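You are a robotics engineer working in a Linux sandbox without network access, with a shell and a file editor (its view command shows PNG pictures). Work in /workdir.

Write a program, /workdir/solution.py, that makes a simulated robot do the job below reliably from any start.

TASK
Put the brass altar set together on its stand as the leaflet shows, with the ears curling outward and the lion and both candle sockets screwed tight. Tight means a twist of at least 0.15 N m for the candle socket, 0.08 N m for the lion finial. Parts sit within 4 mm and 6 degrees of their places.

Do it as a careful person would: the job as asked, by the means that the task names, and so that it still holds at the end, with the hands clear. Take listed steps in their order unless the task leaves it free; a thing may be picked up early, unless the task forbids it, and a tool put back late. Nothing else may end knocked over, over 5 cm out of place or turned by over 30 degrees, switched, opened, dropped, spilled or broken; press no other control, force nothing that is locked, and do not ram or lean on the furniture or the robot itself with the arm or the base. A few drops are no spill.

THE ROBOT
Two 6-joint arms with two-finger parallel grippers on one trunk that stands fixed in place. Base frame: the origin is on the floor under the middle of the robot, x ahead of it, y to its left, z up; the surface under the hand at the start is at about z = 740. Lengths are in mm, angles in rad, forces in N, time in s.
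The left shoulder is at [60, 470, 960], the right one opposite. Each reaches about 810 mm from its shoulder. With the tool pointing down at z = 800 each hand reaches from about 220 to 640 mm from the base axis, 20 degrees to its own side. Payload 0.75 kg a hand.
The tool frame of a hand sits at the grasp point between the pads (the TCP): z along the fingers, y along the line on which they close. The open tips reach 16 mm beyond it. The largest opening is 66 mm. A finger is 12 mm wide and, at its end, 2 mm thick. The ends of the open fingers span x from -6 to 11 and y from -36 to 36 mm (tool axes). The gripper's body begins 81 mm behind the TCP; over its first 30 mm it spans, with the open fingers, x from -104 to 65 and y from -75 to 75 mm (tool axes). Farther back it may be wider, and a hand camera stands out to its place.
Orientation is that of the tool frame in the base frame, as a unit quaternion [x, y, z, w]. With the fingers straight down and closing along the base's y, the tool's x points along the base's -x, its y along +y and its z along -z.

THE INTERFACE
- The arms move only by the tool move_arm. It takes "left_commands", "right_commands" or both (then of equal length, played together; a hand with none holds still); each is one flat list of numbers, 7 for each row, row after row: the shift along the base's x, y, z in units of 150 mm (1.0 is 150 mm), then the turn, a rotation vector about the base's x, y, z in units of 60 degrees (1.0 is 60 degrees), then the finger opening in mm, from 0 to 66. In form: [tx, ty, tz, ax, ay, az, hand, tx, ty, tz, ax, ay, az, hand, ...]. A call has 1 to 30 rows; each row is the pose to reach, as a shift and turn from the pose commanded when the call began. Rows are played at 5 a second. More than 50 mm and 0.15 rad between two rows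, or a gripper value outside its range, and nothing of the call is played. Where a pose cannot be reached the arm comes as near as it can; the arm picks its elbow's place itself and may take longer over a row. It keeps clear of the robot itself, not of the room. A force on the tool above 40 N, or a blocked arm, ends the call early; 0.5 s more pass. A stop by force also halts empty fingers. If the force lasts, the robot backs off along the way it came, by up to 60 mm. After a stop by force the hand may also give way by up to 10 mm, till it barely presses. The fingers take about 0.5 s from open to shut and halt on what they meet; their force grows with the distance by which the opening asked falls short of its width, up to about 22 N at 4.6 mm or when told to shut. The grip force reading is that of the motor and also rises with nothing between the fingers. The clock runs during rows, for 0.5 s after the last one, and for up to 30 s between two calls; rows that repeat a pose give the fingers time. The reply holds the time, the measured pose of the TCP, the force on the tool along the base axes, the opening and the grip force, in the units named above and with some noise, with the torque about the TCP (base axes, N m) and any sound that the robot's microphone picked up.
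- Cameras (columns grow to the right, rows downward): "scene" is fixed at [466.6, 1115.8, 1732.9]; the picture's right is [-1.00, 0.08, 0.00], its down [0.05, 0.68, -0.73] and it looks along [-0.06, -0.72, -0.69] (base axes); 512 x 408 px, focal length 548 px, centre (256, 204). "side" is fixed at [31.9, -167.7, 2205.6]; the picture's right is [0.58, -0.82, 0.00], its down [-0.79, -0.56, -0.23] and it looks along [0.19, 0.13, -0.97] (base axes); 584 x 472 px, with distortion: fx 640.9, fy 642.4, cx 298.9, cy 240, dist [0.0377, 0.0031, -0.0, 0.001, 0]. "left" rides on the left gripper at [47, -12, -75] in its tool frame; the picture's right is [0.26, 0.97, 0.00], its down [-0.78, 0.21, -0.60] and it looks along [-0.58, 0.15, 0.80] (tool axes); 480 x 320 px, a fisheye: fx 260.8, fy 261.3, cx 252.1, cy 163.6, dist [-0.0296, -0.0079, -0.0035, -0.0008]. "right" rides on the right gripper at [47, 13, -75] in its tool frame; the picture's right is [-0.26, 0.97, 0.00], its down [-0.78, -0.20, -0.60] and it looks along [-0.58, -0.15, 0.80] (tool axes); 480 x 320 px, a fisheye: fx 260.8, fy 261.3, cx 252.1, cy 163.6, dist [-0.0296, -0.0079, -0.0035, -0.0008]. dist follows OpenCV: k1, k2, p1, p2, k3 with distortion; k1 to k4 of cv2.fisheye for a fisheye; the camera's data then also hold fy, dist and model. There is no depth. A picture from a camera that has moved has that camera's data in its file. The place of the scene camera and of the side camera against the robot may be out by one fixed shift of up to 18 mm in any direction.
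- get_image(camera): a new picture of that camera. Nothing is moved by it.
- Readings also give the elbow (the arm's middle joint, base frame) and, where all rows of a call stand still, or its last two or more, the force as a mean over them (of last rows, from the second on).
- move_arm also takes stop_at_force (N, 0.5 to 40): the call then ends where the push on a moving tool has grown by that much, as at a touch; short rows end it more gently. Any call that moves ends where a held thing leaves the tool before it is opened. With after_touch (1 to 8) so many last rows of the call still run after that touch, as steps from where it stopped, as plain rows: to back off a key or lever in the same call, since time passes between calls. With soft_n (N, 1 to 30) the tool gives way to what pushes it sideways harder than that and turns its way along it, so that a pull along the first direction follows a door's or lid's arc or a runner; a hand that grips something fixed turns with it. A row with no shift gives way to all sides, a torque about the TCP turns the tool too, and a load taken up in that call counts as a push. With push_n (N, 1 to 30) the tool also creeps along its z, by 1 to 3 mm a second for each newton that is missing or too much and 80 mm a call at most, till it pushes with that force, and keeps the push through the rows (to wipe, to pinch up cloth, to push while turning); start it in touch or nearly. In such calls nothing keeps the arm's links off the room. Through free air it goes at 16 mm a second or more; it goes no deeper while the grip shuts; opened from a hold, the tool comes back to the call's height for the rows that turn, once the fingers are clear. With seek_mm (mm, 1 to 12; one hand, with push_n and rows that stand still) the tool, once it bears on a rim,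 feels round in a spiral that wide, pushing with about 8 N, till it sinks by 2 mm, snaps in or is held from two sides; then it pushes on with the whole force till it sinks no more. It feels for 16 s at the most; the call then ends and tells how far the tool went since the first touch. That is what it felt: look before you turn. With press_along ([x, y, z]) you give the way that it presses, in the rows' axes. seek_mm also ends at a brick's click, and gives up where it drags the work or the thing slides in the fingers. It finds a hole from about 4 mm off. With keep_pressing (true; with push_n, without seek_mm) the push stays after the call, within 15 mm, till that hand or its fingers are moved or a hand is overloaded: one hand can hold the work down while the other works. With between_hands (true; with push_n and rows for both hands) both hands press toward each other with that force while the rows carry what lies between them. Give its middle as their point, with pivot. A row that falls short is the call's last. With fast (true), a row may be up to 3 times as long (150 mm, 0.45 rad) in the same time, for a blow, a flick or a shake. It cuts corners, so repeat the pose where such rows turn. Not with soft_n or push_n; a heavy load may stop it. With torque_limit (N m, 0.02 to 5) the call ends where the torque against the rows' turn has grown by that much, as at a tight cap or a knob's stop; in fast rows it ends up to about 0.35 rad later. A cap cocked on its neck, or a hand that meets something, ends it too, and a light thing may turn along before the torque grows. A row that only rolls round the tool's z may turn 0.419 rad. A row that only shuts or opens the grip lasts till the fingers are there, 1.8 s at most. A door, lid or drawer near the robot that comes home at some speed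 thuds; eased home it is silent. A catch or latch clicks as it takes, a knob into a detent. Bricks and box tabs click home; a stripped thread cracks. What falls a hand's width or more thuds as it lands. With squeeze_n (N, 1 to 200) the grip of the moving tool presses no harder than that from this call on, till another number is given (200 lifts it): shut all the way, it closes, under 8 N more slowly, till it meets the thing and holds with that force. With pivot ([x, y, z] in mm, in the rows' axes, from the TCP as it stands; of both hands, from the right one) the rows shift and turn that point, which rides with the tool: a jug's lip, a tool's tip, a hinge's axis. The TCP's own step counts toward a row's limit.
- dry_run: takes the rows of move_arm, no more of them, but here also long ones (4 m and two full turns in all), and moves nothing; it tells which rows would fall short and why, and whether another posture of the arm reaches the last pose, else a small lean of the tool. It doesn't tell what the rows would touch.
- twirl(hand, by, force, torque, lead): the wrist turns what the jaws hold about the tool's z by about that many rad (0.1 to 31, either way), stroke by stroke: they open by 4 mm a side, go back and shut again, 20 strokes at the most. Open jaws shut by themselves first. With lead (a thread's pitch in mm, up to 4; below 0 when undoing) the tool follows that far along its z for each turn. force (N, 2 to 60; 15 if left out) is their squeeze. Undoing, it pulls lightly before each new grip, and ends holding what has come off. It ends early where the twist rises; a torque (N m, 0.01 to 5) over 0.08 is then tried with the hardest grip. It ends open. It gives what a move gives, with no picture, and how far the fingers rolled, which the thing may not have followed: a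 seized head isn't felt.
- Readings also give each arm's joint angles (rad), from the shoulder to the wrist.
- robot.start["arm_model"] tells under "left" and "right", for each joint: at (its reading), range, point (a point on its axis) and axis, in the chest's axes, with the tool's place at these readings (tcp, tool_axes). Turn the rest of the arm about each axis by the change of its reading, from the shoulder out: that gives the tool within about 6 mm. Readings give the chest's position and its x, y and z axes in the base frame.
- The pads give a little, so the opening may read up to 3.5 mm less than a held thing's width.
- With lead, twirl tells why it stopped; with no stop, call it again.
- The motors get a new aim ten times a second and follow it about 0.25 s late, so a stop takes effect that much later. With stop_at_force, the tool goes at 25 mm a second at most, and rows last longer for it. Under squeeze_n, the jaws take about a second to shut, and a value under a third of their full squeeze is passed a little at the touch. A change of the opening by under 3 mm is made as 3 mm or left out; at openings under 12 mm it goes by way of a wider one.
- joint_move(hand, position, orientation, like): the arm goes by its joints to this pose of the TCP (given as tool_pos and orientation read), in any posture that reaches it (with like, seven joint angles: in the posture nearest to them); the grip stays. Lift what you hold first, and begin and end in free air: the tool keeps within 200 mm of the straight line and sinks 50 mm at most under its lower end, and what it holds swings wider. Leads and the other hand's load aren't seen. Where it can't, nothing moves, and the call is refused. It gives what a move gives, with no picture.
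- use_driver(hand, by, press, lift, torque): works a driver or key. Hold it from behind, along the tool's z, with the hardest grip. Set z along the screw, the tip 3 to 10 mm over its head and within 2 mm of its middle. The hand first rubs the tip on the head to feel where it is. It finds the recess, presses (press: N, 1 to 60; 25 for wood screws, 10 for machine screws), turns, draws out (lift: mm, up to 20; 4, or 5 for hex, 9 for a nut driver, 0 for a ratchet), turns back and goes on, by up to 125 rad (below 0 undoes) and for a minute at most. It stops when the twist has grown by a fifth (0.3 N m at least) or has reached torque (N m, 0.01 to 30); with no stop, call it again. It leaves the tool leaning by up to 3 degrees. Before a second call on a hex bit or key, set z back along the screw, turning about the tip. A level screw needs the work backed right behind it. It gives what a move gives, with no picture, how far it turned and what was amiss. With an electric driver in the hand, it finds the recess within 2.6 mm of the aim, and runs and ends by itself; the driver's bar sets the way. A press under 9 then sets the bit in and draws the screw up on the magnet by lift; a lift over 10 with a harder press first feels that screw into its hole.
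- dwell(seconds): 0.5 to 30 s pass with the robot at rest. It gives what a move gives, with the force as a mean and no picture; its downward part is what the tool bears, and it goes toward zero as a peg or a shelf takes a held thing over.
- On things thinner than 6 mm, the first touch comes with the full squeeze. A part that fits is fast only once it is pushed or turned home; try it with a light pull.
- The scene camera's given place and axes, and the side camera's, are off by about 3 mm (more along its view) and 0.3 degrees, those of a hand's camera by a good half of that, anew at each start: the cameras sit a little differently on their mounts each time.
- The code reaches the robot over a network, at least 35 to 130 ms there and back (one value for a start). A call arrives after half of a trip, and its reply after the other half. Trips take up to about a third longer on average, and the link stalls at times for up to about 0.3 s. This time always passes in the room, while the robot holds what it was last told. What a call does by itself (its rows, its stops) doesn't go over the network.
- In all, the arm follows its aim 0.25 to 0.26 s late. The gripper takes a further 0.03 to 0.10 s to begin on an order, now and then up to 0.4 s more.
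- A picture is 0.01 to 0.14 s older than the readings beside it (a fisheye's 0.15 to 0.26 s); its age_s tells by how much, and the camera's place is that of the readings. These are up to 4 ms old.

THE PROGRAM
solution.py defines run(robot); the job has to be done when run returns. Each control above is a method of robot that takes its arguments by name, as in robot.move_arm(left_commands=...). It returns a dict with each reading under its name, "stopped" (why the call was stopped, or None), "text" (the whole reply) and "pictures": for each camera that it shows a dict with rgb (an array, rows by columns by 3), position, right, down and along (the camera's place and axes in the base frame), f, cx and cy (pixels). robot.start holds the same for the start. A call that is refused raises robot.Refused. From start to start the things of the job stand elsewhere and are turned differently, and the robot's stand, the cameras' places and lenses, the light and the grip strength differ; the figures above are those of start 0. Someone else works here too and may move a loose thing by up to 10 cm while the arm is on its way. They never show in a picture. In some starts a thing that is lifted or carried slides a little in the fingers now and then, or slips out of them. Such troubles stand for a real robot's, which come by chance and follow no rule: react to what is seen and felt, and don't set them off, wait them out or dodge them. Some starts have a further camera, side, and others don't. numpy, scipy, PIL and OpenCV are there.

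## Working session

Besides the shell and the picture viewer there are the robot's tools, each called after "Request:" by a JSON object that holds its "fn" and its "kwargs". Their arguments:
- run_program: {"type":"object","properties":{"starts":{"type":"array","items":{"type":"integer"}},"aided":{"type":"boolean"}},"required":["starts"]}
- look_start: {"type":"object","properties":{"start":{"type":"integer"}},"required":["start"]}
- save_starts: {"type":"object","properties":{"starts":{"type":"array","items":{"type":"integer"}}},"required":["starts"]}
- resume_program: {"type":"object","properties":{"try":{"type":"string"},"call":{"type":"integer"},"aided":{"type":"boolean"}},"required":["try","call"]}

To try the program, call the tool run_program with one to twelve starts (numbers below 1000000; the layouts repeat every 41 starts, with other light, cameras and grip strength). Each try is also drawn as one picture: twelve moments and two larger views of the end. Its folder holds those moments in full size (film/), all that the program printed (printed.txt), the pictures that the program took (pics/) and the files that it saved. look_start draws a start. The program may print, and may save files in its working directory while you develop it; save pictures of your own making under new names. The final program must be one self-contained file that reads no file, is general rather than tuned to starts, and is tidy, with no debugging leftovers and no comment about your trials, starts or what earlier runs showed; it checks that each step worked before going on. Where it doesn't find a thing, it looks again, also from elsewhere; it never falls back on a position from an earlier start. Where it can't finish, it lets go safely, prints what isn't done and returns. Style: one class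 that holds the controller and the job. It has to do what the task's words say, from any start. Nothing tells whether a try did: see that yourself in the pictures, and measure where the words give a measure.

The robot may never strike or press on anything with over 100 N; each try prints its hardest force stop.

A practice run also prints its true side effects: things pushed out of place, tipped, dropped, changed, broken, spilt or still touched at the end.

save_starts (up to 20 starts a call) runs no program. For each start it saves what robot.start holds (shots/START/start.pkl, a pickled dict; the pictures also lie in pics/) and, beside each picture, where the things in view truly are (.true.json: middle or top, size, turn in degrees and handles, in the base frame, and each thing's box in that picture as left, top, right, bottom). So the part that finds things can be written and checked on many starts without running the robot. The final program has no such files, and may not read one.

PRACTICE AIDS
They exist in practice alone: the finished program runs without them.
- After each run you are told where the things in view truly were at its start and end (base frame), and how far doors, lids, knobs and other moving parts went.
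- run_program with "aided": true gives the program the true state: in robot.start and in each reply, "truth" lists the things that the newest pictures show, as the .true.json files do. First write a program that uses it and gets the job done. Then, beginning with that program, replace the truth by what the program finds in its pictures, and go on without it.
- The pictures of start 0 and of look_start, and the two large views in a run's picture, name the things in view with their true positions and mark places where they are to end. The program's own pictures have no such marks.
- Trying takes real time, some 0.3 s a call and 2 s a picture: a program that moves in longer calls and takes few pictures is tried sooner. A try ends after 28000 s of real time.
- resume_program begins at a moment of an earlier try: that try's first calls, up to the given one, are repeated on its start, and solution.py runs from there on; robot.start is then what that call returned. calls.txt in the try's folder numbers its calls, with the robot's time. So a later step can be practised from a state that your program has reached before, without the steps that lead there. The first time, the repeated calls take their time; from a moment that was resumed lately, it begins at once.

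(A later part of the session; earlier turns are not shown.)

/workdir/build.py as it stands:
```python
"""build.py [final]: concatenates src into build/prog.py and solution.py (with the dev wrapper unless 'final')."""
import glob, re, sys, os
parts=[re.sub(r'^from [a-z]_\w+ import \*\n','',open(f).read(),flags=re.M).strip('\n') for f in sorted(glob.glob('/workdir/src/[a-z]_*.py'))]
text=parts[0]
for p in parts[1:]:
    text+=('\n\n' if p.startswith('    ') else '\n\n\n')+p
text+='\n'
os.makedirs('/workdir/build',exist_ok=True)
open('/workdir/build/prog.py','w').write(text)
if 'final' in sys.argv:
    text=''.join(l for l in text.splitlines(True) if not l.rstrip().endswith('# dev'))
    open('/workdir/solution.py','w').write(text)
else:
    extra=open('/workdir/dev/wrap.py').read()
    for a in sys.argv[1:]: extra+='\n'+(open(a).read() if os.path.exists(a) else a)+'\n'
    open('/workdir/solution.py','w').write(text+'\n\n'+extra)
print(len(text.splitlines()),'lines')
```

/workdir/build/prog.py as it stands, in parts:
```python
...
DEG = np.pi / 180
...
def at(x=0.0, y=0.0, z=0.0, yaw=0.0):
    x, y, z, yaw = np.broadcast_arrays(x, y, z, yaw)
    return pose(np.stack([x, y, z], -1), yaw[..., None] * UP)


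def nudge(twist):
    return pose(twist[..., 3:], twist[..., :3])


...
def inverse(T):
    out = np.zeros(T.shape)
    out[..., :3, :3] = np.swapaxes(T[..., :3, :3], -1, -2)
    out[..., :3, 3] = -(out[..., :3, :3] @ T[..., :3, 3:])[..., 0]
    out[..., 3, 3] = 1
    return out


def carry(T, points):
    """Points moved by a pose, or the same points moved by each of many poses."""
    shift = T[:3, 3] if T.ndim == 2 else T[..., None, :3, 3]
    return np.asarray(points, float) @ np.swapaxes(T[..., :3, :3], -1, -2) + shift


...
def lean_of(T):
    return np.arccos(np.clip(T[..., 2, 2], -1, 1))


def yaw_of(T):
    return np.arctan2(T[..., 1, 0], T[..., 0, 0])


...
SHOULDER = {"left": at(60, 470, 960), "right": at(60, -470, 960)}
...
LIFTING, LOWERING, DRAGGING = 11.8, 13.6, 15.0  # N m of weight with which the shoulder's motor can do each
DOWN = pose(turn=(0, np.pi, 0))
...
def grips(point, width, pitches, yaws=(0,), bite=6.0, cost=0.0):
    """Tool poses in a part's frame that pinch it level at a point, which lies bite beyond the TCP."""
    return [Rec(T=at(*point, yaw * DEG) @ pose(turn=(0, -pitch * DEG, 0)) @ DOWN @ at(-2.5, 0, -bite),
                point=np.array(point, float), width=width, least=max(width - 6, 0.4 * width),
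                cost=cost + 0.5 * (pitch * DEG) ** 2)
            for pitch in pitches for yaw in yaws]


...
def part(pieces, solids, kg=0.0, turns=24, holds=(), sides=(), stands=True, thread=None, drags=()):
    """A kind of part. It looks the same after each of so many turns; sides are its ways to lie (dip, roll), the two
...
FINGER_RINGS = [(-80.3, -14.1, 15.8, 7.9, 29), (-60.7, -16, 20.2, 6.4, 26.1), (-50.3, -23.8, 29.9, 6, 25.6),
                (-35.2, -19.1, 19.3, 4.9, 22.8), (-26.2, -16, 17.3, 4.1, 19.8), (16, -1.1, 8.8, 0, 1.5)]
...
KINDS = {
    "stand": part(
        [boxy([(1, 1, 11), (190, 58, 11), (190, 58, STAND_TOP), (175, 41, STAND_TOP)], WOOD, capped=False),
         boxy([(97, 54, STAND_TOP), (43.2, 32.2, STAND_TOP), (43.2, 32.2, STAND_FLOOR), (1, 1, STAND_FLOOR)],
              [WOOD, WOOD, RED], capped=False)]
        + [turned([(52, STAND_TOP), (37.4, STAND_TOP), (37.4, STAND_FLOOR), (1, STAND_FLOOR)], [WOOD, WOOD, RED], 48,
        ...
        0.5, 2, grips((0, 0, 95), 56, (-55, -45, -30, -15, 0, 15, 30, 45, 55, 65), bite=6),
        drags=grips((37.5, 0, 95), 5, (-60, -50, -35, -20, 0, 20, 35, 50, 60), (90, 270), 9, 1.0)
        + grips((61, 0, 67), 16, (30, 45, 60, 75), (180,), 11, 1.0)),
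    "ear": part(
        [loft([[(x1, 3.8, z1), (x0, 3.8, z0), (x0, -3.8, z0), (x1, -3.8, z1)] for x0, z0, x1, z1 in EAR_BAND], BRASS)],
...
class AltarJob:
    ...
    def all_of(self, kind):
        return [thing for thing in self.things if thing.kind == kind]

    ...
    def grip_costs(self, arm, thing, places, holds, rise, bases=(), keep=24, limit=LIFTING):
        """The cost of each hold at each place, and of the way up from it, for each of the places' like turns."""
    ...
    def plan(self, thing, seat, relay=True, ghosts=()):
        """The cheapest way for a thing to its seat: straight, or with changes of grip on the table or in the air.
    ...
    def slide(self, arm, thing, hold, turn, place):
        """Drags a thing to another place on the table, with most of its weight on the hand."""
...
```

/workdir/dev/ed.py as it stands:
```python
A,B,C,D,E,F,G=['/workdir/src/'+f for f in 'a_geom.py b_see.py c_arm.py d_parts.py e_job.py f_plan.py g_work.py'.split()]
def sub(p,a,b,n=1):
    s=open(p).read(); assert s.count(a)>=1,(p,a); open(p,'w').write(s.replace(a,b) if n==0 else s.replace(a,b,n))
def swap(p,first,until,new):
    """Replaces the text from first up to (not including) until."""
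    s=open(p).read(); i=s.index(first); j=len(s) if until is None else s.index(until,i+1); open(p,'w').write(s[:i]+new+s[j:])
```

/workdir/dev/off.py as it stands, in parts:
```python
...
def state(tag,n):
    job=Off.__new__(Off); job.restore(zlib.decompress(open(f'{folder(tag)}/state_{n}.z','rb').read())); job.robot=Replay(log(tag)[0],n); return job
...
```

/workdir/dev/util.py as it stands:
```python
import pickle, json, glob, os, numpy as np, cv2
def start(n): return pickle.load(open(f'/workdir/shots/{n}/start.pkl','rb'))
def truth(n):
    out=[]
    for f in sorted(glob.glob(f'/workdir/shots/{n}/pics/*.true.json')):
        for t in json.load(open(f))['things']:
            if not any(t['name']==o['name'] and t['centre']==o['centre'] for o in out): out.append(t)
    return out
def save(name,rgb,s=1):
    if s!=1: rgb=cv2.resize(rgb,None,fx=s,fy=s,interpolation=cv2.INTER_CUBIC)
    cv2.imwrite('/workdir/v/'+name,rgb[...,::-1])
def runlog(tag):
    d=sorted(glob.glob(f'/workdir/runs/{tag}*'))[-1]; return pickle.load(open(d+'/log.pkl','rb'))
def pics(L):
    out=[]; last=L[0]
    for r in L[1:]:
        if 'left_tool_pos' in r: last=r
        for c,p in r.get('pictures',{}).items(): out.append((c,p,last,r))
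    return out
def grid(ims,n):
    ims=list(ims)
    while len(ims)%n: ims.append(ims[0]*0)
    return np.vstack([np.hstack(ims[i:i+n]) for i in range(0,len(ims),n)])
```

```bash
cd /workdir; cat src/e_job.py
```

```text
from b_see import *
from d_parts import *

# ---------------------------------------------------------------- the controller and the job

ARM_DOUBT = np.r_[np.array([1.2, 0.6, 0.7, 3.2, 2.5, 3.0]) * DEG, spread((0.4, 0.5, 0.05), (7, 3.5, 1.2)),
                  spread(0.25, (1.5, 1.5, 2.8))]  # joints' zeros, the shoulder's mount, the camera's mount
ROUNDING = 0.032 * DEG  # of the joints' readings
COUNTS = {"stand": 1, "rack": 1, "burner": 1, "ear": 2, "lid": 1, "lion": 1, "foot": 2, "baluster": 2, "catcher": 2,
          "sleeve": 2, "socket": 2, "candle": 2}
RELAY_COST = 2.5
TRIES = 18  # steps and setbacks for one part
HEAVY = 0.2  # kg
LOST_MOTION = 12 * DEG  # by which a screwed part may lag the hand in one stroke
PADS = at(2.5, 0, 10)
SLIDE = spread((2, 15, 3), (7, 0.7, 7))  # how far a thing may shift between the pads
CELL = 4.0
GRID = np.stack(np.meshgrid(np.arange(100, 1000, CELL), np.arange(-700, 850, CELL), indexing="ij"), -1)


class AltarJob:
    """Holds what is known of the arms and the parts, moves the arms and does the job."""

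    def __init__(self, robot):
        self.robot = robot
        self.rng = np.random.default_rng(1)
        self.arms = [Rec(hand=hand, span=np.arange(24) + 24 * i, error=np.zeros(24), held=None, hold=None,
                         read=np.zeros(6), opening=66.0, press=0.0, way_out=[], misses=0, trim=np.zeros(12),
                         trim_cov=np.diag(np.full(18, 0.07 * DEG) ** 2))
                     for i, hand in enumerate(HANDS)]
        kinds = [kind for kind, count in COUNTS.items() for _ in range(count)]
        self.things = [Rec(kind=kind, form=KINDS[kind], span=np.arange(6) + 48 + 6 * i, T=np.eye(4), holder=None,
                           lost=True, seat=None, fit=None, proof=0.0, missed=0) for i, kind in enumerate(kinds)]
        self.cov = np.diag(np.r_[ARM_DOUBT, np.zeros(6), ARM_DOUBT, np.zeros(6), np.ones(6 * len(kinds))] ** 2)
        self.stand, self.rack = self.things[:2]
        self.seats = seats_on(self.stand)
        self.room, self.bare, self.ghosts, self.shunned = None, None, [], []
        self.note(robot.start)
        for arm in self.arms:
            arm.mount = inverse(self.tool(arm)) @ read_camera(robot.start["pictures"][arm.hand]).given
            self.forget_aim(arm)

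    def all_of(self, kind):
        return [thing for thing in self.things if thing.kind == kind]

    # ------------------------------------------------------------ readings and motion

    def note(self, reply):
        """Keeps the readings of a reply. The tool's place refines the rounded joint angles."""
        for arm in self.arms:
            q = np.array(reply[arm.hand + "_joint angles"])[JOINTS] * SENSE[arm.hand]
            if abs(q - arm.read).max() > 0.04 * DEG:
                links = frames(SHOULDER[arm.hand], q)
                J = (adjoint(pose(-links[-1][:3, 3])) @ joint_twists(links))[3:]
                miss = np.array(reply[arm.hand + "_tool_pos"]) - links[-1][:3, 3]
                arm.read, arm.q = q, q + J.T @ np.linalg.solve(J @ J.T + 1e5 * np.eye(3), miss)
                self.new_stance(arm)
            arm.gap, arm.squeeze = reply[arm.hand + "_finger_gap"], reply[arm.hand + "_grip_force"]
            arm.force = np.array(reply.get(arm.hand + "_mean force", reply[arm.hand + "_ft_force"]))
            arm.torque = np.array(reply[arm.hand + "_torque"])
        return reply

    def new_stance(self, arm):
        """Forgets what pictures have told of the rounding of an arm's readings."""
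        span = arm.span[18:]
        arm.error[18:], self.cov[span], self.cov[:, span] = 0, 0, 0
        self.cov[span, span] = ROUNDING ** 2

    def links(self, arm, q=None, error=None):
        """Where the links truly are at these readings."""
        error = arm.error if error is None else error
        return frames(SHOULDER[arm.hand] @ nudge(error[6:12]), (arm.q if q is None else q) + error[:6] + error[18:])

    def tool(self, arm, q=None):
        return self.links(arm, q)[-1]

    def joints(self, arm, T):
        """The readings at which the tool truly has these poses."""
        return joints_for(inverse(SHOULDER[arm.hand] @ nudge(arm.error[6:12])) @ T, 1) - arm.error[:6]

    def where(self, thing):
        return thing.T if thing.holder is None else self.tool(thing.holder) @ thing.T

    def give(self, arm, q):
        """How far the joints sag at these angles, and how far they trail their aim when they slide."""
        torques = weight_torques(q, (arm.held.form.kg if arm.held else 0.0) - arm.press / 9.81)
        return SAG * torques + arm.trim[:6], np.maximum(friction_band(torques) + arm.trim[6:], 0.03 * DEG)

    def aimed(self, arm):
        """The joint angles that the motors aim at."""
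        options = [joints_for(inverse(SHOULDER[arm.hand]) @ arm.aim, flip) for flip in (1, -1)]
        q = min(options, key=lambda option: abs(option - arm.q).sum())
        swing = q[3] - arm.q[3] if abs(arm.q[4]) < 8 * DEG else 0.0
        return q + np.array([0, 0, 0, -1, 0, 1]) * swing

    def send(self, arm, aims, opening=None, **options):
        """Plays tool poses, as the robot reckons them, row by row. Returns why it stopped, if it did."""
        arm.opening = arm.opening if opening is None else float(np.clip(opening, 0, 66))
        for first in range(0, len(aims), 30):
            chunk = aims[first:first + 30]
            rows = np.c_[(chunk[:, :3, 3] - arm.aim[:3, 3]) / 150,
                         twist_of(chunk @ inverse(arm.aim))[:, :3] / (60 * DEG), np.full(len(chunk), arm.opening)]
            reply = self.note(self.robot.move_arm(**{arm.hand + "_commands": rows.ravel().tolist()}, **options))
            arm.aim = chunk[-1]
            if reply["stopped"] or "out of reach" in reply["text"]:
                self.forget_aim(arm)
                self.say("stopped:", (reply["stopped"] or reply["text"].split("out of reach")[1])[:90])  # dev
                if arm.held and "left the tool" in reply["text"]:
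                    self.note(self.robot.dwell(seconds=1.0))
                self.check_grip(arm)
                return reply["stopped"] or "out of reach"
        self.check_grip(arm)
        return None

    def check_grip(self, arm):
        thing = arm.held
        if thing and arm.gap < 0.33 * arm.first_gap:
            thing.T, thing.holder, thing.lost, arm.held = self.where(thing), None, True, None
            raise RuntimeError(f"the {thing.kind} slipped out of the fingers")

    def forget_aim(self, arm):
        """After a call that moved the aim by itself, takes it to be where the arm would rest as it stands."""
        arm.press = 0.0
        arm.aim = frames(SHOULDER[arm.hand], arm.q - self.give(arm, arm.q)[0])[-1]
        arm.trim_cov[12:, 12:] += np.diag(spread(1.0, 5.0) ** 2)

    def play(self, arm, path, opening=None, learn=True, rest=2, **options):
        """Takes the joints through rows of angles, aiming past them by their sag and friction."""
        path = np.r_[arm.q[None], path]
        sag, band = self.give(arm, path)
        sides = [np.clip((self.aimed(arm) - arm.q + sag[0]) / band[0], -1, 1)]
        for step in np.diff(path, axis=0):
            sides.append(np.clip(sides[-1] + step / (0.07 * DEG), -1, 1))
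        aims = frames(SHOULDER[arm.hand], (path - sag + np.array(sides) * band)[1:])[-1]
        starts = np.r_[arm.aim[None], aims[:-1]]
        steps = twist_of(inverse(starts) @ aims)
        counts = 1 + np.maximum(length(steps[:, :3]) / 0.145, length(steps[:, 3:]) / 48).astype(int)
        rows = [between(start, aim, np.arange(1, n + 1) / n) for start, aim, n in zip(starts, aims, counts)]
        stopped = self.send(arm, np.concatenate(rows + [aims[[-1] * rest]]), opening, **options)
        arm.trim_cov[:6, :6] += np.diag(np.minimum(0.002 * abs(path[-1] - path[0]) + 0.005 * DEG, 0.07 * DEG) ** 2)
        if learn and not stopped and abs(arm.q - path[-1]).max() < 5 * DEG:
            sliding = (abs(sides[-1]) > 0.99) & (abs(path[-1] - path[max(0, len(path) - 4)]) > 0.25 * DEG)
            self.learn(arm, arm.q - path[-1], sides[-1], np.where(sliding, 0.04 * DEG, 0.6 * band[-1]))
        return stopped

    def learn(self, arm, miss, sides, loose):
        """Corrects the joints' sag and friction, and the aim that the robot holds, by how far a move missed."""
        links = frames(SHOULDER[arm.hand], arm.q)
        J = adjoint(pose(-links[-1][:3, 3])) @ joint_twists(links)
        J[:3] = links[-1][:3, :3].T @ J[:3]
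        spill = np.linalg.pinv(J)
        H = np.c_[np.eye(6), -np.diag(sides), spill]
        noise = spill * spread(0.13, 0.45) ** 2 @ spill.T + np.diag(loose ** 2)
        gain = arm.trim_cov @ H.T @ np.linalg.inv(H @ arm.trim_cov @ H.T + noise)
        change = gain @ miss
        arm.trim, arm.aim = arm.trim + change[:12], pose(change[15:]) @ arm.aim @ pose(turn=change[12:15])
        arm.trim_cov -= gain @ H @ arm.trim_cov

    def paced(self, arm, way, speed):
        """Rows along a dense way of joint angles, at a speed in mm a row, eased at both ends."""
        poses = self.tool(arm, way)
        moves = twist_of(inverse(poses[:-1]) @ poses[1:])
        effort = np.max([length(moves[:, 3:]), 310 * length(moves[:, :3]), 200 * abs(np.diff(way, axis=0)).max(1)], 0)
        marks = np.r_[0, np.cumsum(effort + 1e-6)]
        count = 1
        while True:
            pace = np.minimum(np.minimum(0.4 * np.arange(1, count + 1), 0.2 * np.arange(count, 0, -1) ** 1.5), 1)
            if pace.sum() * speed >= marks[-1]:
                spots = np.cumsum(pace) / pace.sum() * marks[-1]
                return np.stack([np.interp(spots, marks, column) for column in way.T], -1)
            count += 1

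    def line(self, arm, *goals, speed=20.0, **options):
        """Takes the tool straight from each true pose to the next."""
        poses = [between(*ends, np.linspace(0, 1, 25)) for ends in zip((self.tool(arm), *goals), goals)]
        way = np.unwrap(self.joints(arm, np.concatenate(poses)), axis=0)
        return self.play(arm, self.paced(arm, np.clip(way, LOWER, UPPER), speed), **options)

    def swing(self, arm, stops, speed=36.0, **options):
        """Takes the joints straight from each set of angles to the next."""
        stops = np.array([arm.q, *stops])
        marks = np.linspace(0, len(stops) - 1, 60 * len(stops))
        way = np.stack([np.interp(marks, np.arange(len(stops)), column) for column in stops.T], -1)
        stopped = self.play(arm, self.paced(arm, way, speed), **options)
        if not stopped and abs(arm.q - stops[-1]).max() > 25 * DEG:
            self.say("REPOSE", arm.q / DEG, stops / DEG)  # dev
            self.repose(arm, stops[-1])
        return stopped

    def repose(self, arm, q):
        """Goes to these joint angles where rows have left the wrist in another posture."""
        T, like = frames(SHOULDER[arm.hand], q)[-1], np.zeros(7)
        like[JOINTS] = q * SENSE[arm.hand]
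        try:
            self.note(self.robot.joint_move(hand=arm.hand, position=T[:3, 3].tolist(), like=like.tolist(),
                                            orientation=Rotation.from_matrix(T[:3, :3]).as_quat().tolist()))
        except self.robot.Refused:
            return
        arm.aim = T
        self.play(arm, q[None], learn=False, rest=2)

    def fingers(self, arm, opening, rows=3, **options):
        return self.send(arm, arm.aim[None].repeat(rows, 0), opening, **options)

    # ------------------------------------------------------------ the filter

    def picture(self, arm):
        cam = read_camera(self.robot.get_image(camera=arm.hand)["pictures"][arm.hand])
        links = frames(SHOULDER[arm.hand], arm.q)
        J = adjoint(inverse(links[-1])) @ joint_twists(links) / spread(0.03, 0.1)[:, None]
        miss = twist_of(inverse(links[-1]) @ cam.given @ inverse(arm.mount)) / spread(0.03, 0.1)
        arm.q = arm.q + np.linalg.solve(J.T @ J + np.eye(6) / (0.05 * DEG) ** 2, J.T @ miss)
        cam.arm, cam.stances = arm, [Rec(arm=a, q=a.q, gap=a.gap, read=a.read) for a in (arm, self.other(arm))]
        return self.pose_camera(cam)

    def pose_camera(self, cam, without=None):
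        """Gives a picture its camera's true pose, and the bodies that may hide something in it."""
        tools = [self.tool(stance.arm, stance.q) for stance in cam.stances]
        cam.T = tools[0] @ cam.arm.mount @ nudge(cam.arm.error[12:18])
        back = inverse(cam.T)
        cam.bodies = [(finger, back @ tool @ at(y=side * stance.gap / 2))
                      for tool, stance in zip(tools, cam.stances) for finger, side in zip(FINGERS, (1, -1))]
        cam.bodies += [(t.form.mesh, back @ self.where(t)) for t in self.things if not t.lost and t is not without]
        return cam

    def put(self, thing, T, doubt, holder=None, frame=None):
        """Sets a thing's pose, in the base frame or in a tool's, and the doubt of it in a frame."""
        frame = pose(carry(T, thing.form.mesh.middle * UP)) if frame is None else frame
        A = adjoint(inverse(T) @ frame) * doubt
        self.cov[thing.span], self.cov[:, thing.span] = 0, 0
        self.cov[np.ix_(thing.span, thing.span)] = A @ A.T + 1e-12 * np.eye(6)
        thing.T, thing.holder, thing.lost, thing.missed = T, holder, False, 0

    def loosen(self, things, doubt, frame=None):
        """Allows that some things have moved a little as one, in a frame or about the foot of the first."""
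        frame = pose(things[0].T[:3, 3]) if frame is None else frame
        A = np.concatenate([adjoint(inverse(thing.T) @ frame) * doubt for thing in things])
        span = np.concatenate([thing.span for thing in things])
        self.cov[np.ix_(span, span)] += A @ A.T

    def belief(self):
        return self.cov.copy(), [arm.error.copy() for arm in self.arms], [(thing.T, thing.fit) for thing in self.things]

    def believe(self, belief):
        self.cov = belief[0].copy()
        for arm, error in zip(self.arms, belief[1]):
            arm.error = error.copy()
        for thing, entry in zip(self.things, belief[2]):
            thing.T, thing.fit = entry

    def in_view(self, cam, things, y):
        """The fingers and things in the camera's frame after the change y of the filter's state and of each body's
        own misfit; and how their twists follow y."""
        arm, carriers, entries = cam.arm, {None: (np.eye(4), np.zeros((6, len(y))))}, []
        for stance in cam.stances:
            hand, span = stance.arm.hand, stance.arm.span
            links, moves = self.links(stance.arm, stance.q, stance.arm.error + y[span]), np.zeros((6, len(y)))
            moves[:, span[:6]] = moves[:, span[18:]] = joint_twists(links)
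            moves[:, span[6:12]] = adjoint(SHOULDER[hand])
            carriers[hand] = links[-1], moves
            entries += [(finger, hand, at(y=side * stance.gap / 2), None) for finger, side in zip(FINGERS, (1, -1))]
        entries += [(t.form.mesh, t.holder and t.holder.hand, t.T @ nudge(y[t.span]), t.span) for t in things]
< truncated lines 263-293 >
....lost]
        size, count = len(self.cov), len(things) + 4
        self.cov[cam.arm.span[:18], cam.arm.span[:18]] += (0.006 * ARM_DOUBT) ** 2
        prior = block_diag(self.cov, *[self.misfit(cam, *body, 0.08 if index > 3 else 0.8)
                                       for index, body in enumerate(cam.bodies)])
        y = np.zeros(len(prior))
        y[cam.arm.span[12:15]] = turn
        wanted = [k for k, thing in enumerate(things, 4) if only is None or any(thing is other for other in only)]
        for index in wanted:
            things[index - 4].fit = None
        for reach, lenient, shrink in ((12, 0.05, (1, 0.7, 0.5)), (7, 0.15, (0.4, 0.25, 0.15)), (4, 0.3, (0.1, 0, 0))):
            bodies, A = self.in_view(cam, things, y)
            e = visible_edges(cam, bodies, [0, 1] * with_fingers + wanted)
            if e is None:
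                return
            find_edges(cam, e, reach, lenient)
            J = np.zeros((len(e.x), count, 6))
            J[np.arange(len(e.x)), e.body] = np.c_[cross(e.x, e.normal), e.normal] / e.size[:, None]
            J, spread_of = J.reshape(len(e.x), -1), prior @ A.T
            S, start = A @ spread_of, A @ y
            wide = np.minimum(np.sqrt(((J @ S) * J).sum(1)) * 1.5, 6.0)
            fellows = np.bincount(e.body)[e.body]
            worth = np.minimum(1, (60 + 0.1 * fellows) / (fellows + 1))  # the points of one body share their errors
            for share in shrink:
                sigma = np.hypot(share * wide, 0.9)
                offsets, trust = match(e, J @ (A @ y - start), sigma)
                weighted = J.T * worth * trust / sigma ** 2
                solver = np.linalg.inv(np.eye(len(S)) + weighted @ J @ S)
                y = spread_of @ (solver @ (weighted @ (offsets + J @ start)))
        self.cov -= spread_of[:size] @ solver @ weighted @ J @ spread_of[:size].T
        self.cov = (self.cov + self.cov.T) / 2
        for arm in self.arms:
            arm.error = arm.error + y[arm.span]
        for index, thing in enumerate(things, 4):
            thing.T = thing.T @ nudge(y[thing.span])
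            mine = some(e, (e.body == index) & e.marked)
            if len(mine.x) >= 12:
                gain, seen = contrast(cam, mine, bodies[index][1], 1.7 * np.median(mine.size))
                thing.fit = gain / seen if seen >= max(12, len(mine.x) / 2) else None
        if stale:
            self.new_stance(cam.arm)
        self.pose_camera(cam)

    # ------------------------------------------------------------ finding things

    def ground(self, spots):
        """The height of the table at some spots, or of the stand or, once the work has begun, the rack on it."""
        height = np.full(spots.shape[:-1], TABLE_Z)
        for thing in [self.stand] + [self.rack] * (self.room is not None):
            local = carry(inverse(thing.T), np.concatenate([spots, 0 * spots[..., :1]], -1))
            size = thing.form.mesh.V.max(0)
            height += size[2] * ((abs(local[..., :2]) < size[:2]).all(-1) & (not thing.lost))
        return height

    def table_map(self, cams, stuffs, height):
        """For each cell at a height over the ground: in how many pictures it shows the stuffs, and is in view."""
        points = np.concatenate([GRID, self.ground(GRID)[..., None] + height], -1)
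        like, free = np.zeros((2, len(cams), *GRID.shape[:2]), np.float32)
        for k, cam in enumerate(cams):
            X = carry(inverse(cam.T), points)
            uv = project(cam, X)
            free[k] = open_at(cam, uv) & (length(X) < 2.6 * (cam.T[2, 3] - TABLE_Z))
            like[k] = sum(stuff_at(cam, stuff, uv) for stuff in stuffs) * free[k]
        likely = like.sum(0) > 0.25 * free.sum(0)
        for k, cam in enumerate(cams):
            asked = likely & (free[k] > 0)
            X = carry(inverse(cam.T), points[asked])
            depth, stuff = first_hit(cam.bodies[2:], unit(X))
            free[k][asked] = (depth > length(X)) & ~np.isin(stuff, stuffs)
        return (like * free).sum(0), free.sum(0)

    def blobs(self, cams, stuffs, height, split):
        """The patches of some stuffs that no known thing accounts for, or their lobes."""
        shown, seen = self.table_map(cams, stuffs, height)
        mask = ndimage.binary_opening(shown > (0.5 if split else 0.62) * seen + 0.1, np.ones((2, 2)))
        labels, count = ndimage.label(mask)
        if split and count:
            depth = ndimage.gaussian_filter(ndimage.distance_transform_edt(mask), 1.0)
            peaks, count = ndimage.label(mask & (depth == ndimage.maximum_filter(depth, 5)))
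            labels = peaks[tuple(ndimage.distance_transform_edt(peaks == 0, return_indices=True)[1])] * mask
        found = [GRID[labels == k] for k in range(1, count + 1)]
        return [Rec(cells=cells, middle=cells.mean(0)) for cells in found if len(cells) > 6]

    def best_views(self, cams, point, count):
        """The pictures that show a point from nearest."""
        def rank(cam):
            X = carry(inverse(cam.T), point + 22 * np.r_[np.eye(3), -np.eye(3)[:2]])
            return length(X).mean() / (open_at(cam, project(cam, X)).mean() ** 3 + 1e-3)

        return [cam for cam in sorted(cams, key=rank)[:count] if rank(cam) < 2500]

    def recognise(self, cams, form, middle, reach=14.0):
        """The best pose of a kind of part at rest near a spot, and its score."""
        tries = []
        for rest in form.rests:
            upright = lean_of(rest) < 0.1
            steps = 1 if upright and form.turns > 2 else 10 // (form.turns if upright else 1)
            for step in range(steps):
                frame = at(*middle, self.ground(middle), step * 36 * DEG)
                wide = spread((0, 0, 22 * (steps > 1)), (reach, reach, 0))
                tries.append(best_pose(cams[:3], form.mesh, frame @ rest, frame, wide, self.rng, 2, 120) + (wide,))
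        refined = [best_pose(cams, form.mesh, T, pose(carry(T, form.mesh.middle)), 0.4 * wide, self.rng, 3, 100)
                   for T, _, wide in sorted(tries, key=lambda entry: -entry[1])[:2]]
        return max(refined, key=lambda entry: entry[1])

    def search(self, cams, split=False):
        """Looks in these pictures for the things that are lost. A tall thing that is seen from one side only
        stands at the near end of its patch."""
        if self.stand.lost:
            self.refind_stand(cams)
        for stuffs, height in (((PINE, RED), 20), ((BRASS,), 7), ((RED,), 6), ((RED,), 25)):
            wanted = [t for t in self.things if t.lost and t.form.stuff == stuffs[0]]
            offers = []
            for blob in self.blobs([self.pose_camera(cam) for cam in cams], stuffs, height, split) if wanted else []:
                blob.views = self.best_views(cams, np.r_[blob.middle, self.ground(blob.middle) + 15], 5)
                for kind in sorted({thing.kind for thing in wanted}) if blob.views else []:
                    size = np.prod(np.ptp(KINDS[kind].mesh.V[:, :2], axis=0)) / CELL ** 2
                    nearest = np.argsort(sum(length(blob.cells - cam.T[:2, 3]) for cam in blob.views))
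                    spots = [blob.middle, blob.cells[nearest[:int(0.7 * size)]].mean(0)]
                    if (0.5 if kind == "rack" else 0.15) < len(blob.cells) / size < 6:
                        offers += [(*self.recognise(blob.views, KINDS[kind], spot), kind, blob)
                                   for spot in spots[:1 + (length(spots[0] - spots[1]) > 12)]]
            for T, score, kind, blob in sorted(offers, key=lambda offer: -offer[1]):
                thing = next((t for t in wanted if t.lost and t.kind == kind), None)
                if thing and score > 0.4 and blob.views and self.confirm(blob.views, thing, T):
                    blob.views = []
            if PINE in stuffs and not self.rack.lost and any(t.lost and t.kind in RACKED for t in self.things):
                self.fill_rack(cams)

    def confirm(self, cams, thing, T):
        """Takes a lost thing to rest at about a pose, if the edges in these pictures bear that out."""
        before = self.belief()
        self.set_down(thing, T, 3.0)
        for cam in cams:
            self.absorb(cam, [thing])
        thing.lost = self.borne_out(cams, thing) < 0.3
        T = thing.T
        self.believe(before)
        if not thing.lost:
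            self.set_down(thing, T, 2.0)
        return not thing.lost

    def borne_out(self, cams, thing):
        return np.mean([support(self.pose_camera(cam, thing), thing.form.mesh, self.where(thing)) for cam in cams])

    def set_down(self, thing, T, doubt):
        """Notes that a thing rests at a pose, to within so many mm sideways."""
        upright = lean_of(T) < 0.1
        yaw = 0.01 if upright and thing.form.turns > 2 else min(2 * doubt / thing.form.mesh.radius / DEG, 8)
        tilt = 0.15 if upright else 4
        self.put(thing, T, spread((tilt, tilt, yaw), (doubt, doubt, 0.15 if upright else 1.0)), frame=pose(T[:3, 3]))

    def fill_rack(self, cams):
        """Finds which way round the rack stands and what stands in its slots."""
        views = self.best_views([self.pose_camera(cam) for cam in cams], carry(self.rack.T, (0, 0, 50)), 5)
        options = []
        for R in (self.rack.T, self.rack.T @ at(yaw=np.pi)):
            found = []
            for kind, x in RACK_SLOTS:
                slot = R @ at(x, 0, RACK_FLOOR)
                if any(not t.lost and length(self.where(t)[:3, 3] - slot[:3, 3]) < 5 for t in self.all_of(kind)):
                    found.append((slot, 1.0, slot, None))
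                    continue
                found.append(max((best_pose(views, KINDS[kind].mesh, slot @ at(yaw=yaw), slot, spread(1, (3, 3, 0)),
                                            self.rng, 2, 60) + (slot @ at(yaw=yaw), kind) for yaw in (0, np.pi)),
                                 key=lambda entry: entry[1]))
            options.append((sum(entry[1] for entry in found), found))
        for _, score, slot, kind in max(options, key=lambda option: option[0])[1]:
            thing = next((t for t in self.all_of(kind) if t.lost), None)
            if thing and score > 0.2:
                self.put(thing, slot, spread((2, 2, 3 if kind == "ear" else 0.01), (2, 2, 0.2)), frame=slot)

    def stand_spot(self, cams):
        """The pose at which the stand covers the most wood and felt, if there is any."""
        shown, seen = self.table_map([self.pose_camera(cam) for cam in cams], (WOOD, RED), STAND_TOP)
        share = (shown / (seen + 1)).astype(np.float32)
        best = (0, None)
        for yaw in np.arange(0, 180, 5) * DEG:
            spots = abs(np.stack(np.mgrid[-50:51, -50:51], -1) * CELL @ at(yaw=yaw)[:2, :2])
            votes = cv2.filter2D(share, -1, (spots < (190, 58)).all(-1).astype(np.float32), borderType=0)
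            if votes.max() > best[0]:
                best = (votes.max(), at(*GRID[np.unravel_index(votes.argmax(), votes.shape)], TABLE_Z, yaw))
        return best[1]

    def refind_stand(self, cams):
        """Finds the stand after it has been moved, and with it all that sits on it."""
        stand, known, T = self.stand, self.stand.T, self.stand_spot(cams)
        if T is not None:
            T = T @ at(yaw=np.pi * (T[:3, 0] @ known[:3, 0] < 0))
            for reach in (spread((0, 0, 7), (30, 30, 0)), spread((0, 0, 1.5), (6, 6, 0))):
                T = best_pose(cams, stand.form.mesh, T, pose(T[:3, 3]), reach, self.rng)[0]
            if self.confirm(cams, stand, T):
                for thing in (thing for thing in self.things if thing.seat):
                    self.set_down(thing, stand.T @ inverse(known) @ thing.T, 2.0)

    def find_stand(self, cams):
        """Finds the stand in pictures whose cameras are not yet known well, and from it the arms' errors."""
        stand, T = self.stand, self.stand_spot(cams)
        if T is None:
            return False
        self.set_down(stand, T, 25.0)
        good = 0
        for cam in sorted(cams, key=lambda cam: -self.share_in_view(cam, stand)):
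            if self.share_in_view(cam, stand) > 0.35:
                self.pose_camera(cam, stand)
                doubt = np.sqrt(np.diag(self.cov)[cam.arm.span[3:6]].sum()) / DEG
                T, score = best_pose([cam], stand.form.mesh, stand.T, cam.T, spread(min(3 * doubt + 2, 13), 0),
                                     self.rng, 5, 900)
                if score > 0.35:
                    self.absorb(cam, None, twist_of(inverse(cam.T) @ stand.T @ inverse(T) @ cam.T)[:3], True)
                    good += (stand.fit or 0) > 0.5
        stand.lost = good < 4
        return not stand.lost

    def share_in_view(self, cam, thing):
        points = carry(inverse(self.pose_camera(cam).T) @ thing.T, thing.form.balls[:, :3])
        return open_at(cam, project(cam, points)).mean()

    def reabsorb(self, cams):
        """Fits everything to these pictures anew, starting from what is known."""
        self.cov[:48], self.cov[:, :48] = 0, 0
        self.cov[:48, :48] = np.diag(np.tile(np.r_[0.4 * ARM_DOUBT, np.full(6, ROUNDING)], 2) ** 2)
        for thing in self.things:
            if not thing.lost:
                self.loosen([thing], spread((0, 0, 1 if thing.form.turns <= 2 else 0), (2, 2, 0)))
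        for cam in cams:
            self.absorb(cam, with_fingers=True)

    def map_room(self, cams):
        """Finds where the table is bare, and how far each spot over it is from things that aren't of the job."""
        cells = GRID[::2, ::2]
        levels = (np.arange(42) + 0.5) * 2 * CELL
        points = np.concatenate([cells, np.full(cells.shape[:2] + (1,), TABLE_Z)], -1)

        def sight(spots):
            shown, seen = np.zeros(spots.shape[:-1]), np.zeros(spots.shape[:-1])
            for cam in cams:
                uv = project(cam, carry(inverse(cam.T), spots))
                free = open_at(cam, uv) & (stuff_at(cam, BRASS, uv) < 0.5)
                shown, seen = shown + free * (stuff_at(cam, TEAL, uv) > 0.7), seen + free
            return shown > np.minimum(0.3 * seen, 1), seen

        bare, seen = sight(points)
        hull = cv2.convexHull(np.argwhere(ndimage.binary_opening(bare, iterations=4))[:, ::-1].astype(np.int32))
        table = cv2.fillConvexPoly(np.zeros(bare.shape, np.uint8), hull, 1) > 0
        apart = clearance(pose(points + 5 * UP), np.zeros((1, 4)), self.solids(), 60.0)
        covered = ndimage.binary_opening(~bare & (seen > 1) & (apart > 10), np.ones((3, 3)))
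        taken = ndimage.binary_erosion(table, iterations=3) & covered & (apart > 30)
        taken = ndimage.binary_dilation(ndimage.binary_opening(taken, iterations=2), iterations=4, mask=covered)
        filled = np.zeros(bare.shape + levels.shape, bool)
        filled[taken] = np.cumsum(sight(points[taken][:, None] + levels[:, None] * UP)[0], axis=1) < 2
        self.room = ndimage.distance_transform_edt(~filled, 2 * CELL).astype(np.float32)
        self.bare = ndimage.distance_transform_edt(table & ~taken, 2 * CELL)
```

```bash
cd /workdir/dev; export OMP_NUM_THREADS=1; python - <<'E'
from ed import *
sub(D,'''        drags=grips((37.5, 0, 95), 5, (-60, -50, -35, -20, 0, 20, 35, 50, 60), (90, 270), 9, 1.0)
''','''        drags=[hold for z, pitch in ((95, 0), (95, 20), (95, 35), (97.5, 43), (100, 50), (101.5, 55), (103, 60))
               for hold in grips((37.5, 0, z), 5, {pitch, -pitch}, (90, 270), 9, 1.0 + (z - 95) / 6)]
''')
E
cd ..; python build.py; cd dev; grep -n "leg burner" ../runs/02[456]*/said.txt ../runs/030*/said.txt | grep -E "slide|relay" | cut -c1-140; cat > t5.py <<'E'
from off import *
for n in (38,50,71):
    job=state('030_start42',n); b=job.all_of('burner')[0]
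    print(n,'burner',b.T[:3,3],yaw_of(b.T)/DEG,'shoulders',[ (SHOULDER[a.hand]@nudge(a.error[6:12]))[:3,3] for a in job.arms])
    job.shunned=[]
    for k in range(3):
        leg=job.plan(b,job.seats[0])
        print('  ',round(leg.cost,2), leg.cost<np.inf and (leg.arm.hand, round(lean_of(leg.hold.T@DOWN)/DEG), leg.hold.point, hasattr(leg,'slide') and leg.slide[1][:3,3]))
    for arm in job.arms:
        turns=at(yaw=np.arange(2)*np.pi)
        c=job.grip_costs(arm,b,(b.T@turns)[None],b.form.drags,-10,limit=DRAGGING)[0]
        print('  ',arm.hand,[(round(lean_of(h.T@DOWN)/DEG),h.point[2],round(x.min(),1)) for h,x in zip(b.form.drags,c) if x.min()<99])
E
python t5.py
```

```text
2232 lines
../runs/024_start1/said.txt:11:[49] leg burner left cost 14.73 pitch 60.0 width 5 slide
../runs/024_start1/said.txt:58:[175] leg burner left cost 3.66 pitch 43.0 width 56 relay
../runs/024_start1/said.txt:61:[177] leg burner left cost 3.63 pitch 43.0 width 56 relay
../runs/024_start13/said.txt:2:[38] leg burner left cost 5.34 pitch 35.0 width 5 slide
../runs/024_start15/said.txt:9:[48] leg burner left cost 5.69 pitch 20.0 width 5 slide
../runs/024_start8/said.txt:2:[38] leg burner left cost 4.35 pitch 30.0 width 56 slide
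../runs/025_start23/said.txt:2:[38] leg burner left cost 5.43 pitch 35.0 width 5 slide
../runs/025_start30/said.txt:48:[122] leg burner left cost 6.37 pitch 20.0 width 5 slide
../runs/026_start1/said.txt:9:[48] leg burner left cost 15.0 pitch 60.0 width 5 slide
../runs/026_start1/said.txt:13:[53] leg burner left cost 19.64 pitch 60.0 width 5 slide
../runs/026_start1/said.txt:21:[67] leg burner left cost 6.44 pitch 30.0 width 56 slide
../runs/026_start15/said.txt:9:[50] leg burner left cost 5.7 pitch 20.0 width 5 slide
../runs/026_start20/said.txt:29:[86] leg burner left cost 5.04 pitch 30.0 width 56 slide
../runs/026_start38/said.txt:11:[61] leg burner left cost 4.63 pitch 20.0 width 5 slide
../runs/026_start40/said.txt:9:[51] leg burner left cost 4.77 pitch 20.0 width 5 slide
../runs/026_start8/said.txt:21:[66] leg burner left cost 4.48 pitch 30.0 width 56 slide
../runs/030_start42/said.txt:9:[50] leg burner left cost 14.58 pitch 60.0 width 5 slide
../runs/030_start42/said.txt:13:[56] leg burner left cost 11.45 pitch 60.0 width 5 slide
../runs/030_start42/said.txt:17:[62] leg burner left cost 13.87 pitch 60.0 width 5 slide
../runs/030_start42/said.txt:21:[67] leg burner left cost 13.73 pitch 60.0 width 5 slide
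../runs/030_start46/said.txt:2:[38] leg burner left cost 7.68 pitch 35.0 width 5 slide
../runs/030_start48/said.txt:2:[38] leg burner left cost 4.28 pitch 45.0 width 56 slide
../runs/030_start49/said.txt:15:[69] leg burner left cost 4.43 pitch 30.0 width 56 slide
../runs/030_start54/said.txt:2:[38] leg burner left cost 5.34 pitch 35.0 width 5 slide
../runs/030_start56/said.txt:9:[49] leg burner left cost 5.53 pitch 20.0 width 5 slide
../runs/030_start61/said.txt:23:[88] leg burner left cost 4.37 pitch 30.0 width 56 slide
38 burner [720.72 132.12 739.98] 18.78564216870408 shoulders [array([ 62.94, 467.89, 960.86]), array([  59.28, -467.36,  961.11])]
   12.09 ('left', 60, array([ 37.5,   0. , 103. ]), array([683.83, 263.08, 739.98]))
   12.37 ('left', 60, array([ 37.5,   0. , 103. ]), array([698.87, 310.84, 739.98]))
   13.03 ('left', 60, array([ 37.5,   0. , 103. ]), array([688.18, 333.14, 739.98]))
   left [(55, np.float64(101.5), np.float64(5.1)), (60, np.float64(103.0), np.float64(2.2)), (60, np.float64(103.0), np.float64(2.5))]
   right []
50 burner [720.7  132.15 740.01] 18.732629930110093 shoulders [array([ 63.05, 467.92, 960.9 ]), array([  59.41, -467.53,  961.4 ])]
   13.84 ('left', 60, array([ 37.5,   0. , 103. ]), array([697.69, 334.04, 740.01]))
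   inf False
   12.94 ('left', 60, array([ 37.5,   0. , 103. ]), array([695.81, 298.45, 740.01]))
   left [(55, np.float64(101.5), np.float64(5.1)), (60, np.float64(103.0), np.float64(2.3)), (60, np.float64(103.0), np.float64(2.5))]
   right []
71 burner [726.72 126.71 740.04] 19.56365448666275 shoulders [array([ 63.23, 467.85, 961.15]), array([  59.39, -467.44,  961.42])]
   inf False
   inf False
   inf False
   left []
   right []
```

```bash
cd /workdir; grep -n "def oblong" -A14 src/a_geom.py; grep -n "def boxy" -A8 src/a_geom.py; grep -n "def solid" -A22 src/a_geom.py; cd dev; cat sh.py; export OMP_NUM_THREADS=1; python sh.py 030_start42 50-71 s=1 c=3
```

```text
157:def oblong(a, b, z, corner=None):
158-    signs = [(1, 1), (-1, 1), (-1, -1), (1, -1)]
159-    if corner is None:
160-        return [(sx * a, sy * b, z) for sx, sy in signs]
161-    return [(sx * (a - corner) + corner * np.cos(t), sy * (b - corner) + corner * np.sin(t), z)
162-            for i, (sx, sy) in enumerate(signs) for t in (i + np.linspace(0, 1, 6)) * np.pi / 2]
163-
164-
165-def turned(profile, stuff=BRASS, n=36, place=np.eye(4), capped=True):
166-    return loft([circle(r, z, n) for r, z in profile], stuff, place, capped)
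167-
168-
169-def boxy(rings, stuff=BRASS, place=np.eye(4), capped=True):
170-    return loft([oblong(*ring) for ring in rings], stuff, place, capped)
171-
169:def boxy(rings, stuff=BRASS, place=np.eye(4), capped=True):
170-    return loft([oblong(*ring) for ring in rings], stuff, place, capped)
171-
172-
173-def blob(centre, radii, lean=0.0):
174-    place = pose(centre, (0, lean * DEG, 0)) @ np.diag([*radii, 1])
175-    return turned([(np.sin(t), -np.cos(t)) for t in np.linspace(0, np.pi, 11)], n=16, place=place, capped=False)
176-
177-
from off import *
L=log(sys.argv[1]); args=sys.argv[2:]; s=1; cols=4; kw={}
ns=[]
for a in args:
    if a.startswith('s='): s=float(a[2:])
    elif a.startswith('c='): cols=int(a[2:])
    elif a in('plain','before'): kw[a]=True
    elif '-' in a: lo,hi=map(int,a.split('-')); ns+=[n for n in L[0] if lo<=n<=hi and L[0][n][0]=='get_image']
    else: ns.append(int(a))
save('a.png',grid([shot(L,n,s,**kw) for n in ns],cols))
```

View /workdir/v/a.png

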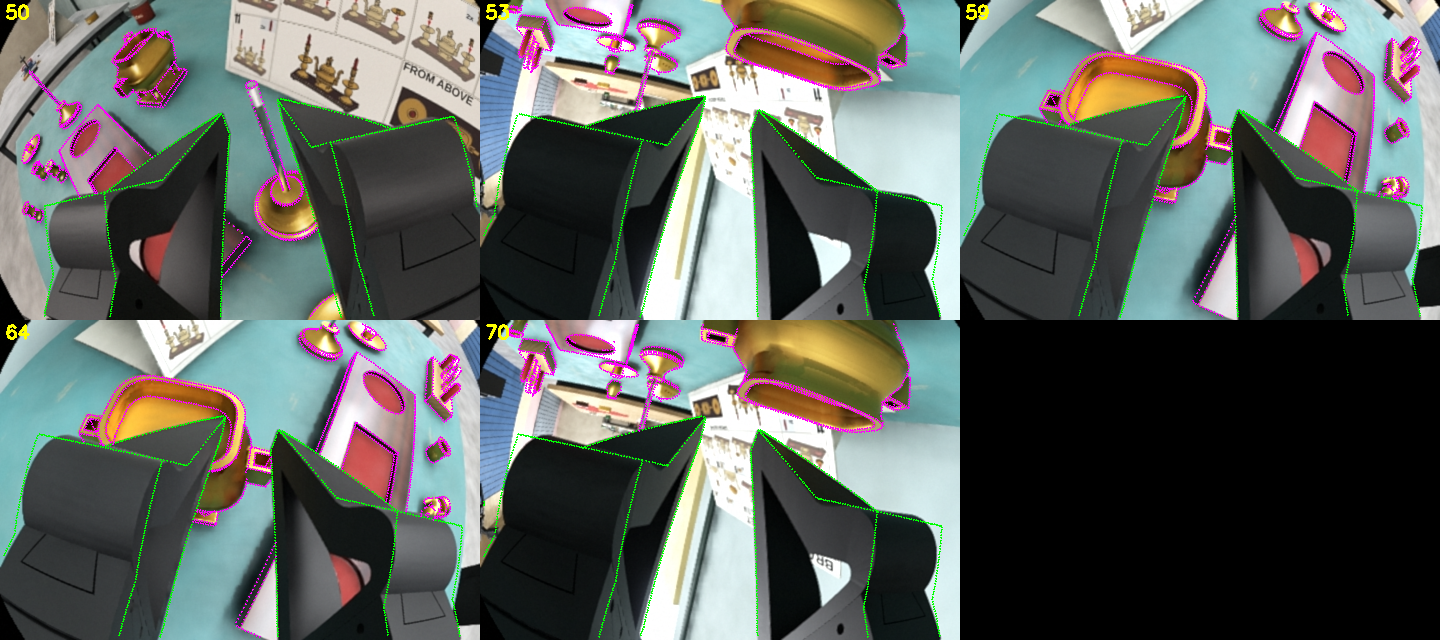

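```bash
cd /workdir/dev; export OMP_NUM_THREADS=1; cat > t6.py <<'E'
from off import *
m=KINDS['burner'].mesh
def dense(V,Q):
    u=np.linspace(0,1,7); a,b=[x.ravel()[:,None,None] for x in np.meshgrid(u,u)]
    P=V[Q]; return ((1-a)*(1-b)*P[:,0]+a*(1-b)*P[:,1]+a*b*P[:,2]+(1-a)*b*P[:,3]).reshape(-1,3)
wall=dense(m.V,m.Q)
R=np.array(FINGER_RINGS)
def cut(T,gap,pts=wall):
    p=carry(inverse(T),pts); z=p[:,2]; x0,x1,y0,y1=[np.interp(z,R[:,0],R[:,k]) for k in (1,2,3,4)]
    y=abs(p[:,1])-gap/2
    return np.min([p[:,0]-x0,x1-p[:,0],y-y0,y1-y,16-z],0).max()
for x in (61,63,64):
  for yaw in (180,192,195,200):
    out=[]
    for p in (30,45,60,75):
        T=grips((x,0,67),16,[p],[yaw],11)[0].T
        tips=carry(T,[(a,b,16) for a in(-1.1,8.8) for b in(-8.5,8.5)])[:,0]
        out.append((round(float(cut(T,32)),1),round(68.2-float(tips.reshape(2,2).min(0).max()),1)))
    print(x,yaw,out)
for z in (95,97.5,100):
  for yaw in (75,90,105):
    print('wall',z,yaw,[(p,round(float(cut(grips((37.5,0,z),5,[p],[yaw],9)[0].T,21)),1)) for p in (-50,-43,-35,35,43,50)])
E
python t6.py
```

```text
61 180 [(-2.7, 12.8), (-2.5, 13.3), (-3.0, 13.3), (-4.0, 13.0)]
61 192 [(0.0, 10.9), (-0.2, 11.4), (-0.5, 11.4), (-0.9, 11.1)]
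61 195 [(0.4, 10.4), (0.4, 10.9), (0.1, 10.9), (-0.1, 10.6)]
61 200 [(0.8, 9.6), (0.9, 10.0), (0.9, 10.1), (0.9, 9.7)]
63 180 [(-3.7, 10.8), (-3.8, 11.3), (-4.8, 11.3), (-5.9, 11.0)]
63 192 [(-1.6, 8.9), (-1.5, 9.4), (-2.0, 9.4), (-2.8, 9.1)]
63 195 [(-0.9, 8.4), (-0.9, 8.9), (-1.3, 8.9), (-1.9, 8.6)]
63 200 [(0.1, 7.6), (0.1, 8.0), (-0.4, 8.1), (-0.5, 7.7)]
64 180 [(-4.2, 9.8), (-4.5, 10.3), (-5.3, 10.3), (-6.9, 10.0)]
64 192 [(-2.5, 7.9), (-2.2, 8.4), (-2.8, 8.4), (-3.6, 8.1)]
64 195 [(-1.7, 7.4), (-1.6, 7.9), (-2.0, 7.9), (-2.7, 7.6)]
64 200 [(-0.5, 6.6), (-0.6, 7.0), (-0.9, 7.1), (-1.4, 6.7)]
wall 95 75 [(-50, 5.4), (-43, 3.6), (-35, 0.9), (35, -1.2), (43, -1.4), (50, -0.3)]
wall 95 90 [(-50, 4.3), (-43, 1.2), (-35, -1.8), (35, -1.8), (43, -0.4), (50, 2.5)]
wall 95 105 [(-50, 2.4), (-43, -1.4), (-35, -1.6), (35, 0.1), (43, 2.5), (50, 4.8)]
wall 97.5 75 [(-50, 3.9), (-43, 1.5), (-35, -0.6), (35, -2.3), (43, -1.6), (50, -1.9)]
wall 97.5 90 [(-50, 2.0), (-43, -0.9), (-35, -2.8), (35, -2.1), (43, -1.9), (50, 0.4)]
wall 97.5 105 [(-50, -0.1), (-43, -3.1), (-35, -2.4), (35, -1.1), (43, 0.7), (50, 2.8)]
wall 100 75 [(-50, 1.6), (-43, -0.4), (-35, -2.3), (35, -3.2), (43, -3.3), (50, -3.7)]
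wall 100 90 [(-50, -0.3), (-43, -2.7), (-35, -4.2), (35, -3.3), (43, -3.0), (50, -1.5)]
wall 100 105 [(-50, -2.6), (-43, -3.9), (-35, -3.7), (35, -2.3), (43, -0.8), (50, 0.8)]
```

```bash
cd /workdir/dev; export OMP_NUM_THREADS=1; python - <<'E'
from ed import *
swap(D,"        drags=[hold for z, pitch in","    \"ear\": part(",'''        drags=[hold for z, pitch in ((95, 0), (95, 20), (95, 35), (98, 43), (101, 50), (103, 60))
               for hold in grips((37.5, 0, z), 5, {pitch, -pitch}, (90, 270), 9, 1.0 + (z - 95) / 5)]
        + grips((61, 0, 67), 16, (30, 45, 60, 75), (180,), 11, 1.0)
        + grips((64, 0, 67), 16, (45, 52, 60, 68, 75), (167, 193), 11, 1.8)),
''')
E
cd ..; python build.py; cd dev; python t5.py
```

```text
2233 lines
38 burner [720.72 132.12 739.98] 18.78564216870408 shoulders [array([ 62.94, 467.89, 960.86]), array([  59.28, -467.36,  961.11])]
   10.56 ('left', 45, array([64.,  0., 67.]), array([667.1 , 325.48, 739.98]))
   9.31 ('left', 45, array([64.,  0., 67.]), array([669.37, 289.48, 739.98]))
   9.96 ('left', 45, array([64.,  0., 67.]), array([649.22, 286.14, 739.98]))
   left [(60, np.float64(103.0), np.float64(2.2)), (60, np.float64(103.0), np.float64(2.5)), (45, np.float64(67.0), np.float64(0.7)), (52, np.float64(67.0), np.float64(0.6)), (60, np.float64(67.0), np.float64(0.7)), (68, np.float64(67.0), np.float64(1.7))]
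   right []
50 burner [720.7  132.15 740.01] 18.732629930110093 shoulders [array([ 63.05, 467.92, 960.9 ]), array([  59.41, -467.53,  961.4 ])]
   9.1 ('left', 52, array([64.,  0., 67.]), array([663.25, 292.92, 740.01]))
   11.39 ('left', 45, array([64.,  0., 67.]), array([665.1 , 329.41, 740.01]))
   11.01 ('left', 45, array([64.,  0., 67.]), array([677.21, 243.91, 740.01]))
   left [(60, np.float64(103.0), np.float64(2.3)), (60, np.float64(103.0), np.float64(2.5)), (45, np.float64(67.0), np.float64(0.7)), (52, np.float64(67.0), np.float64(0.6)), (60, np.float64(67.0), np.float64(0.7)), (68, np.float64(67.0), np.float64(1.7))]
   right []
71 burner [726.72 126.71 740.04] 19.56365448666275 shoulders [array([ 63.23, 467.85, 961.15]), array([  59.39, -467.44,  961.42])]
   8.76 ('left', 52, array([64.,  0., 67.]), array([666.65, 278.43, 740.04]))
   9.41 ('left', 52, array([64.,  0., 67.]), array([678.43, 266.15, 740.04]))
   9.06 ('left', 52, array([64.,  0., 67.]), array([653.42, 300.52, 740.04]))
   left [(45, np.float64(67.0), np.float64(2.5)), (52, np.float64(67.0), np.float64(0.9)), (60, np.float64(67.0), np.float64(0.8)), (68, np.float64(67.0), np.float64(1.9))]
   right []
```

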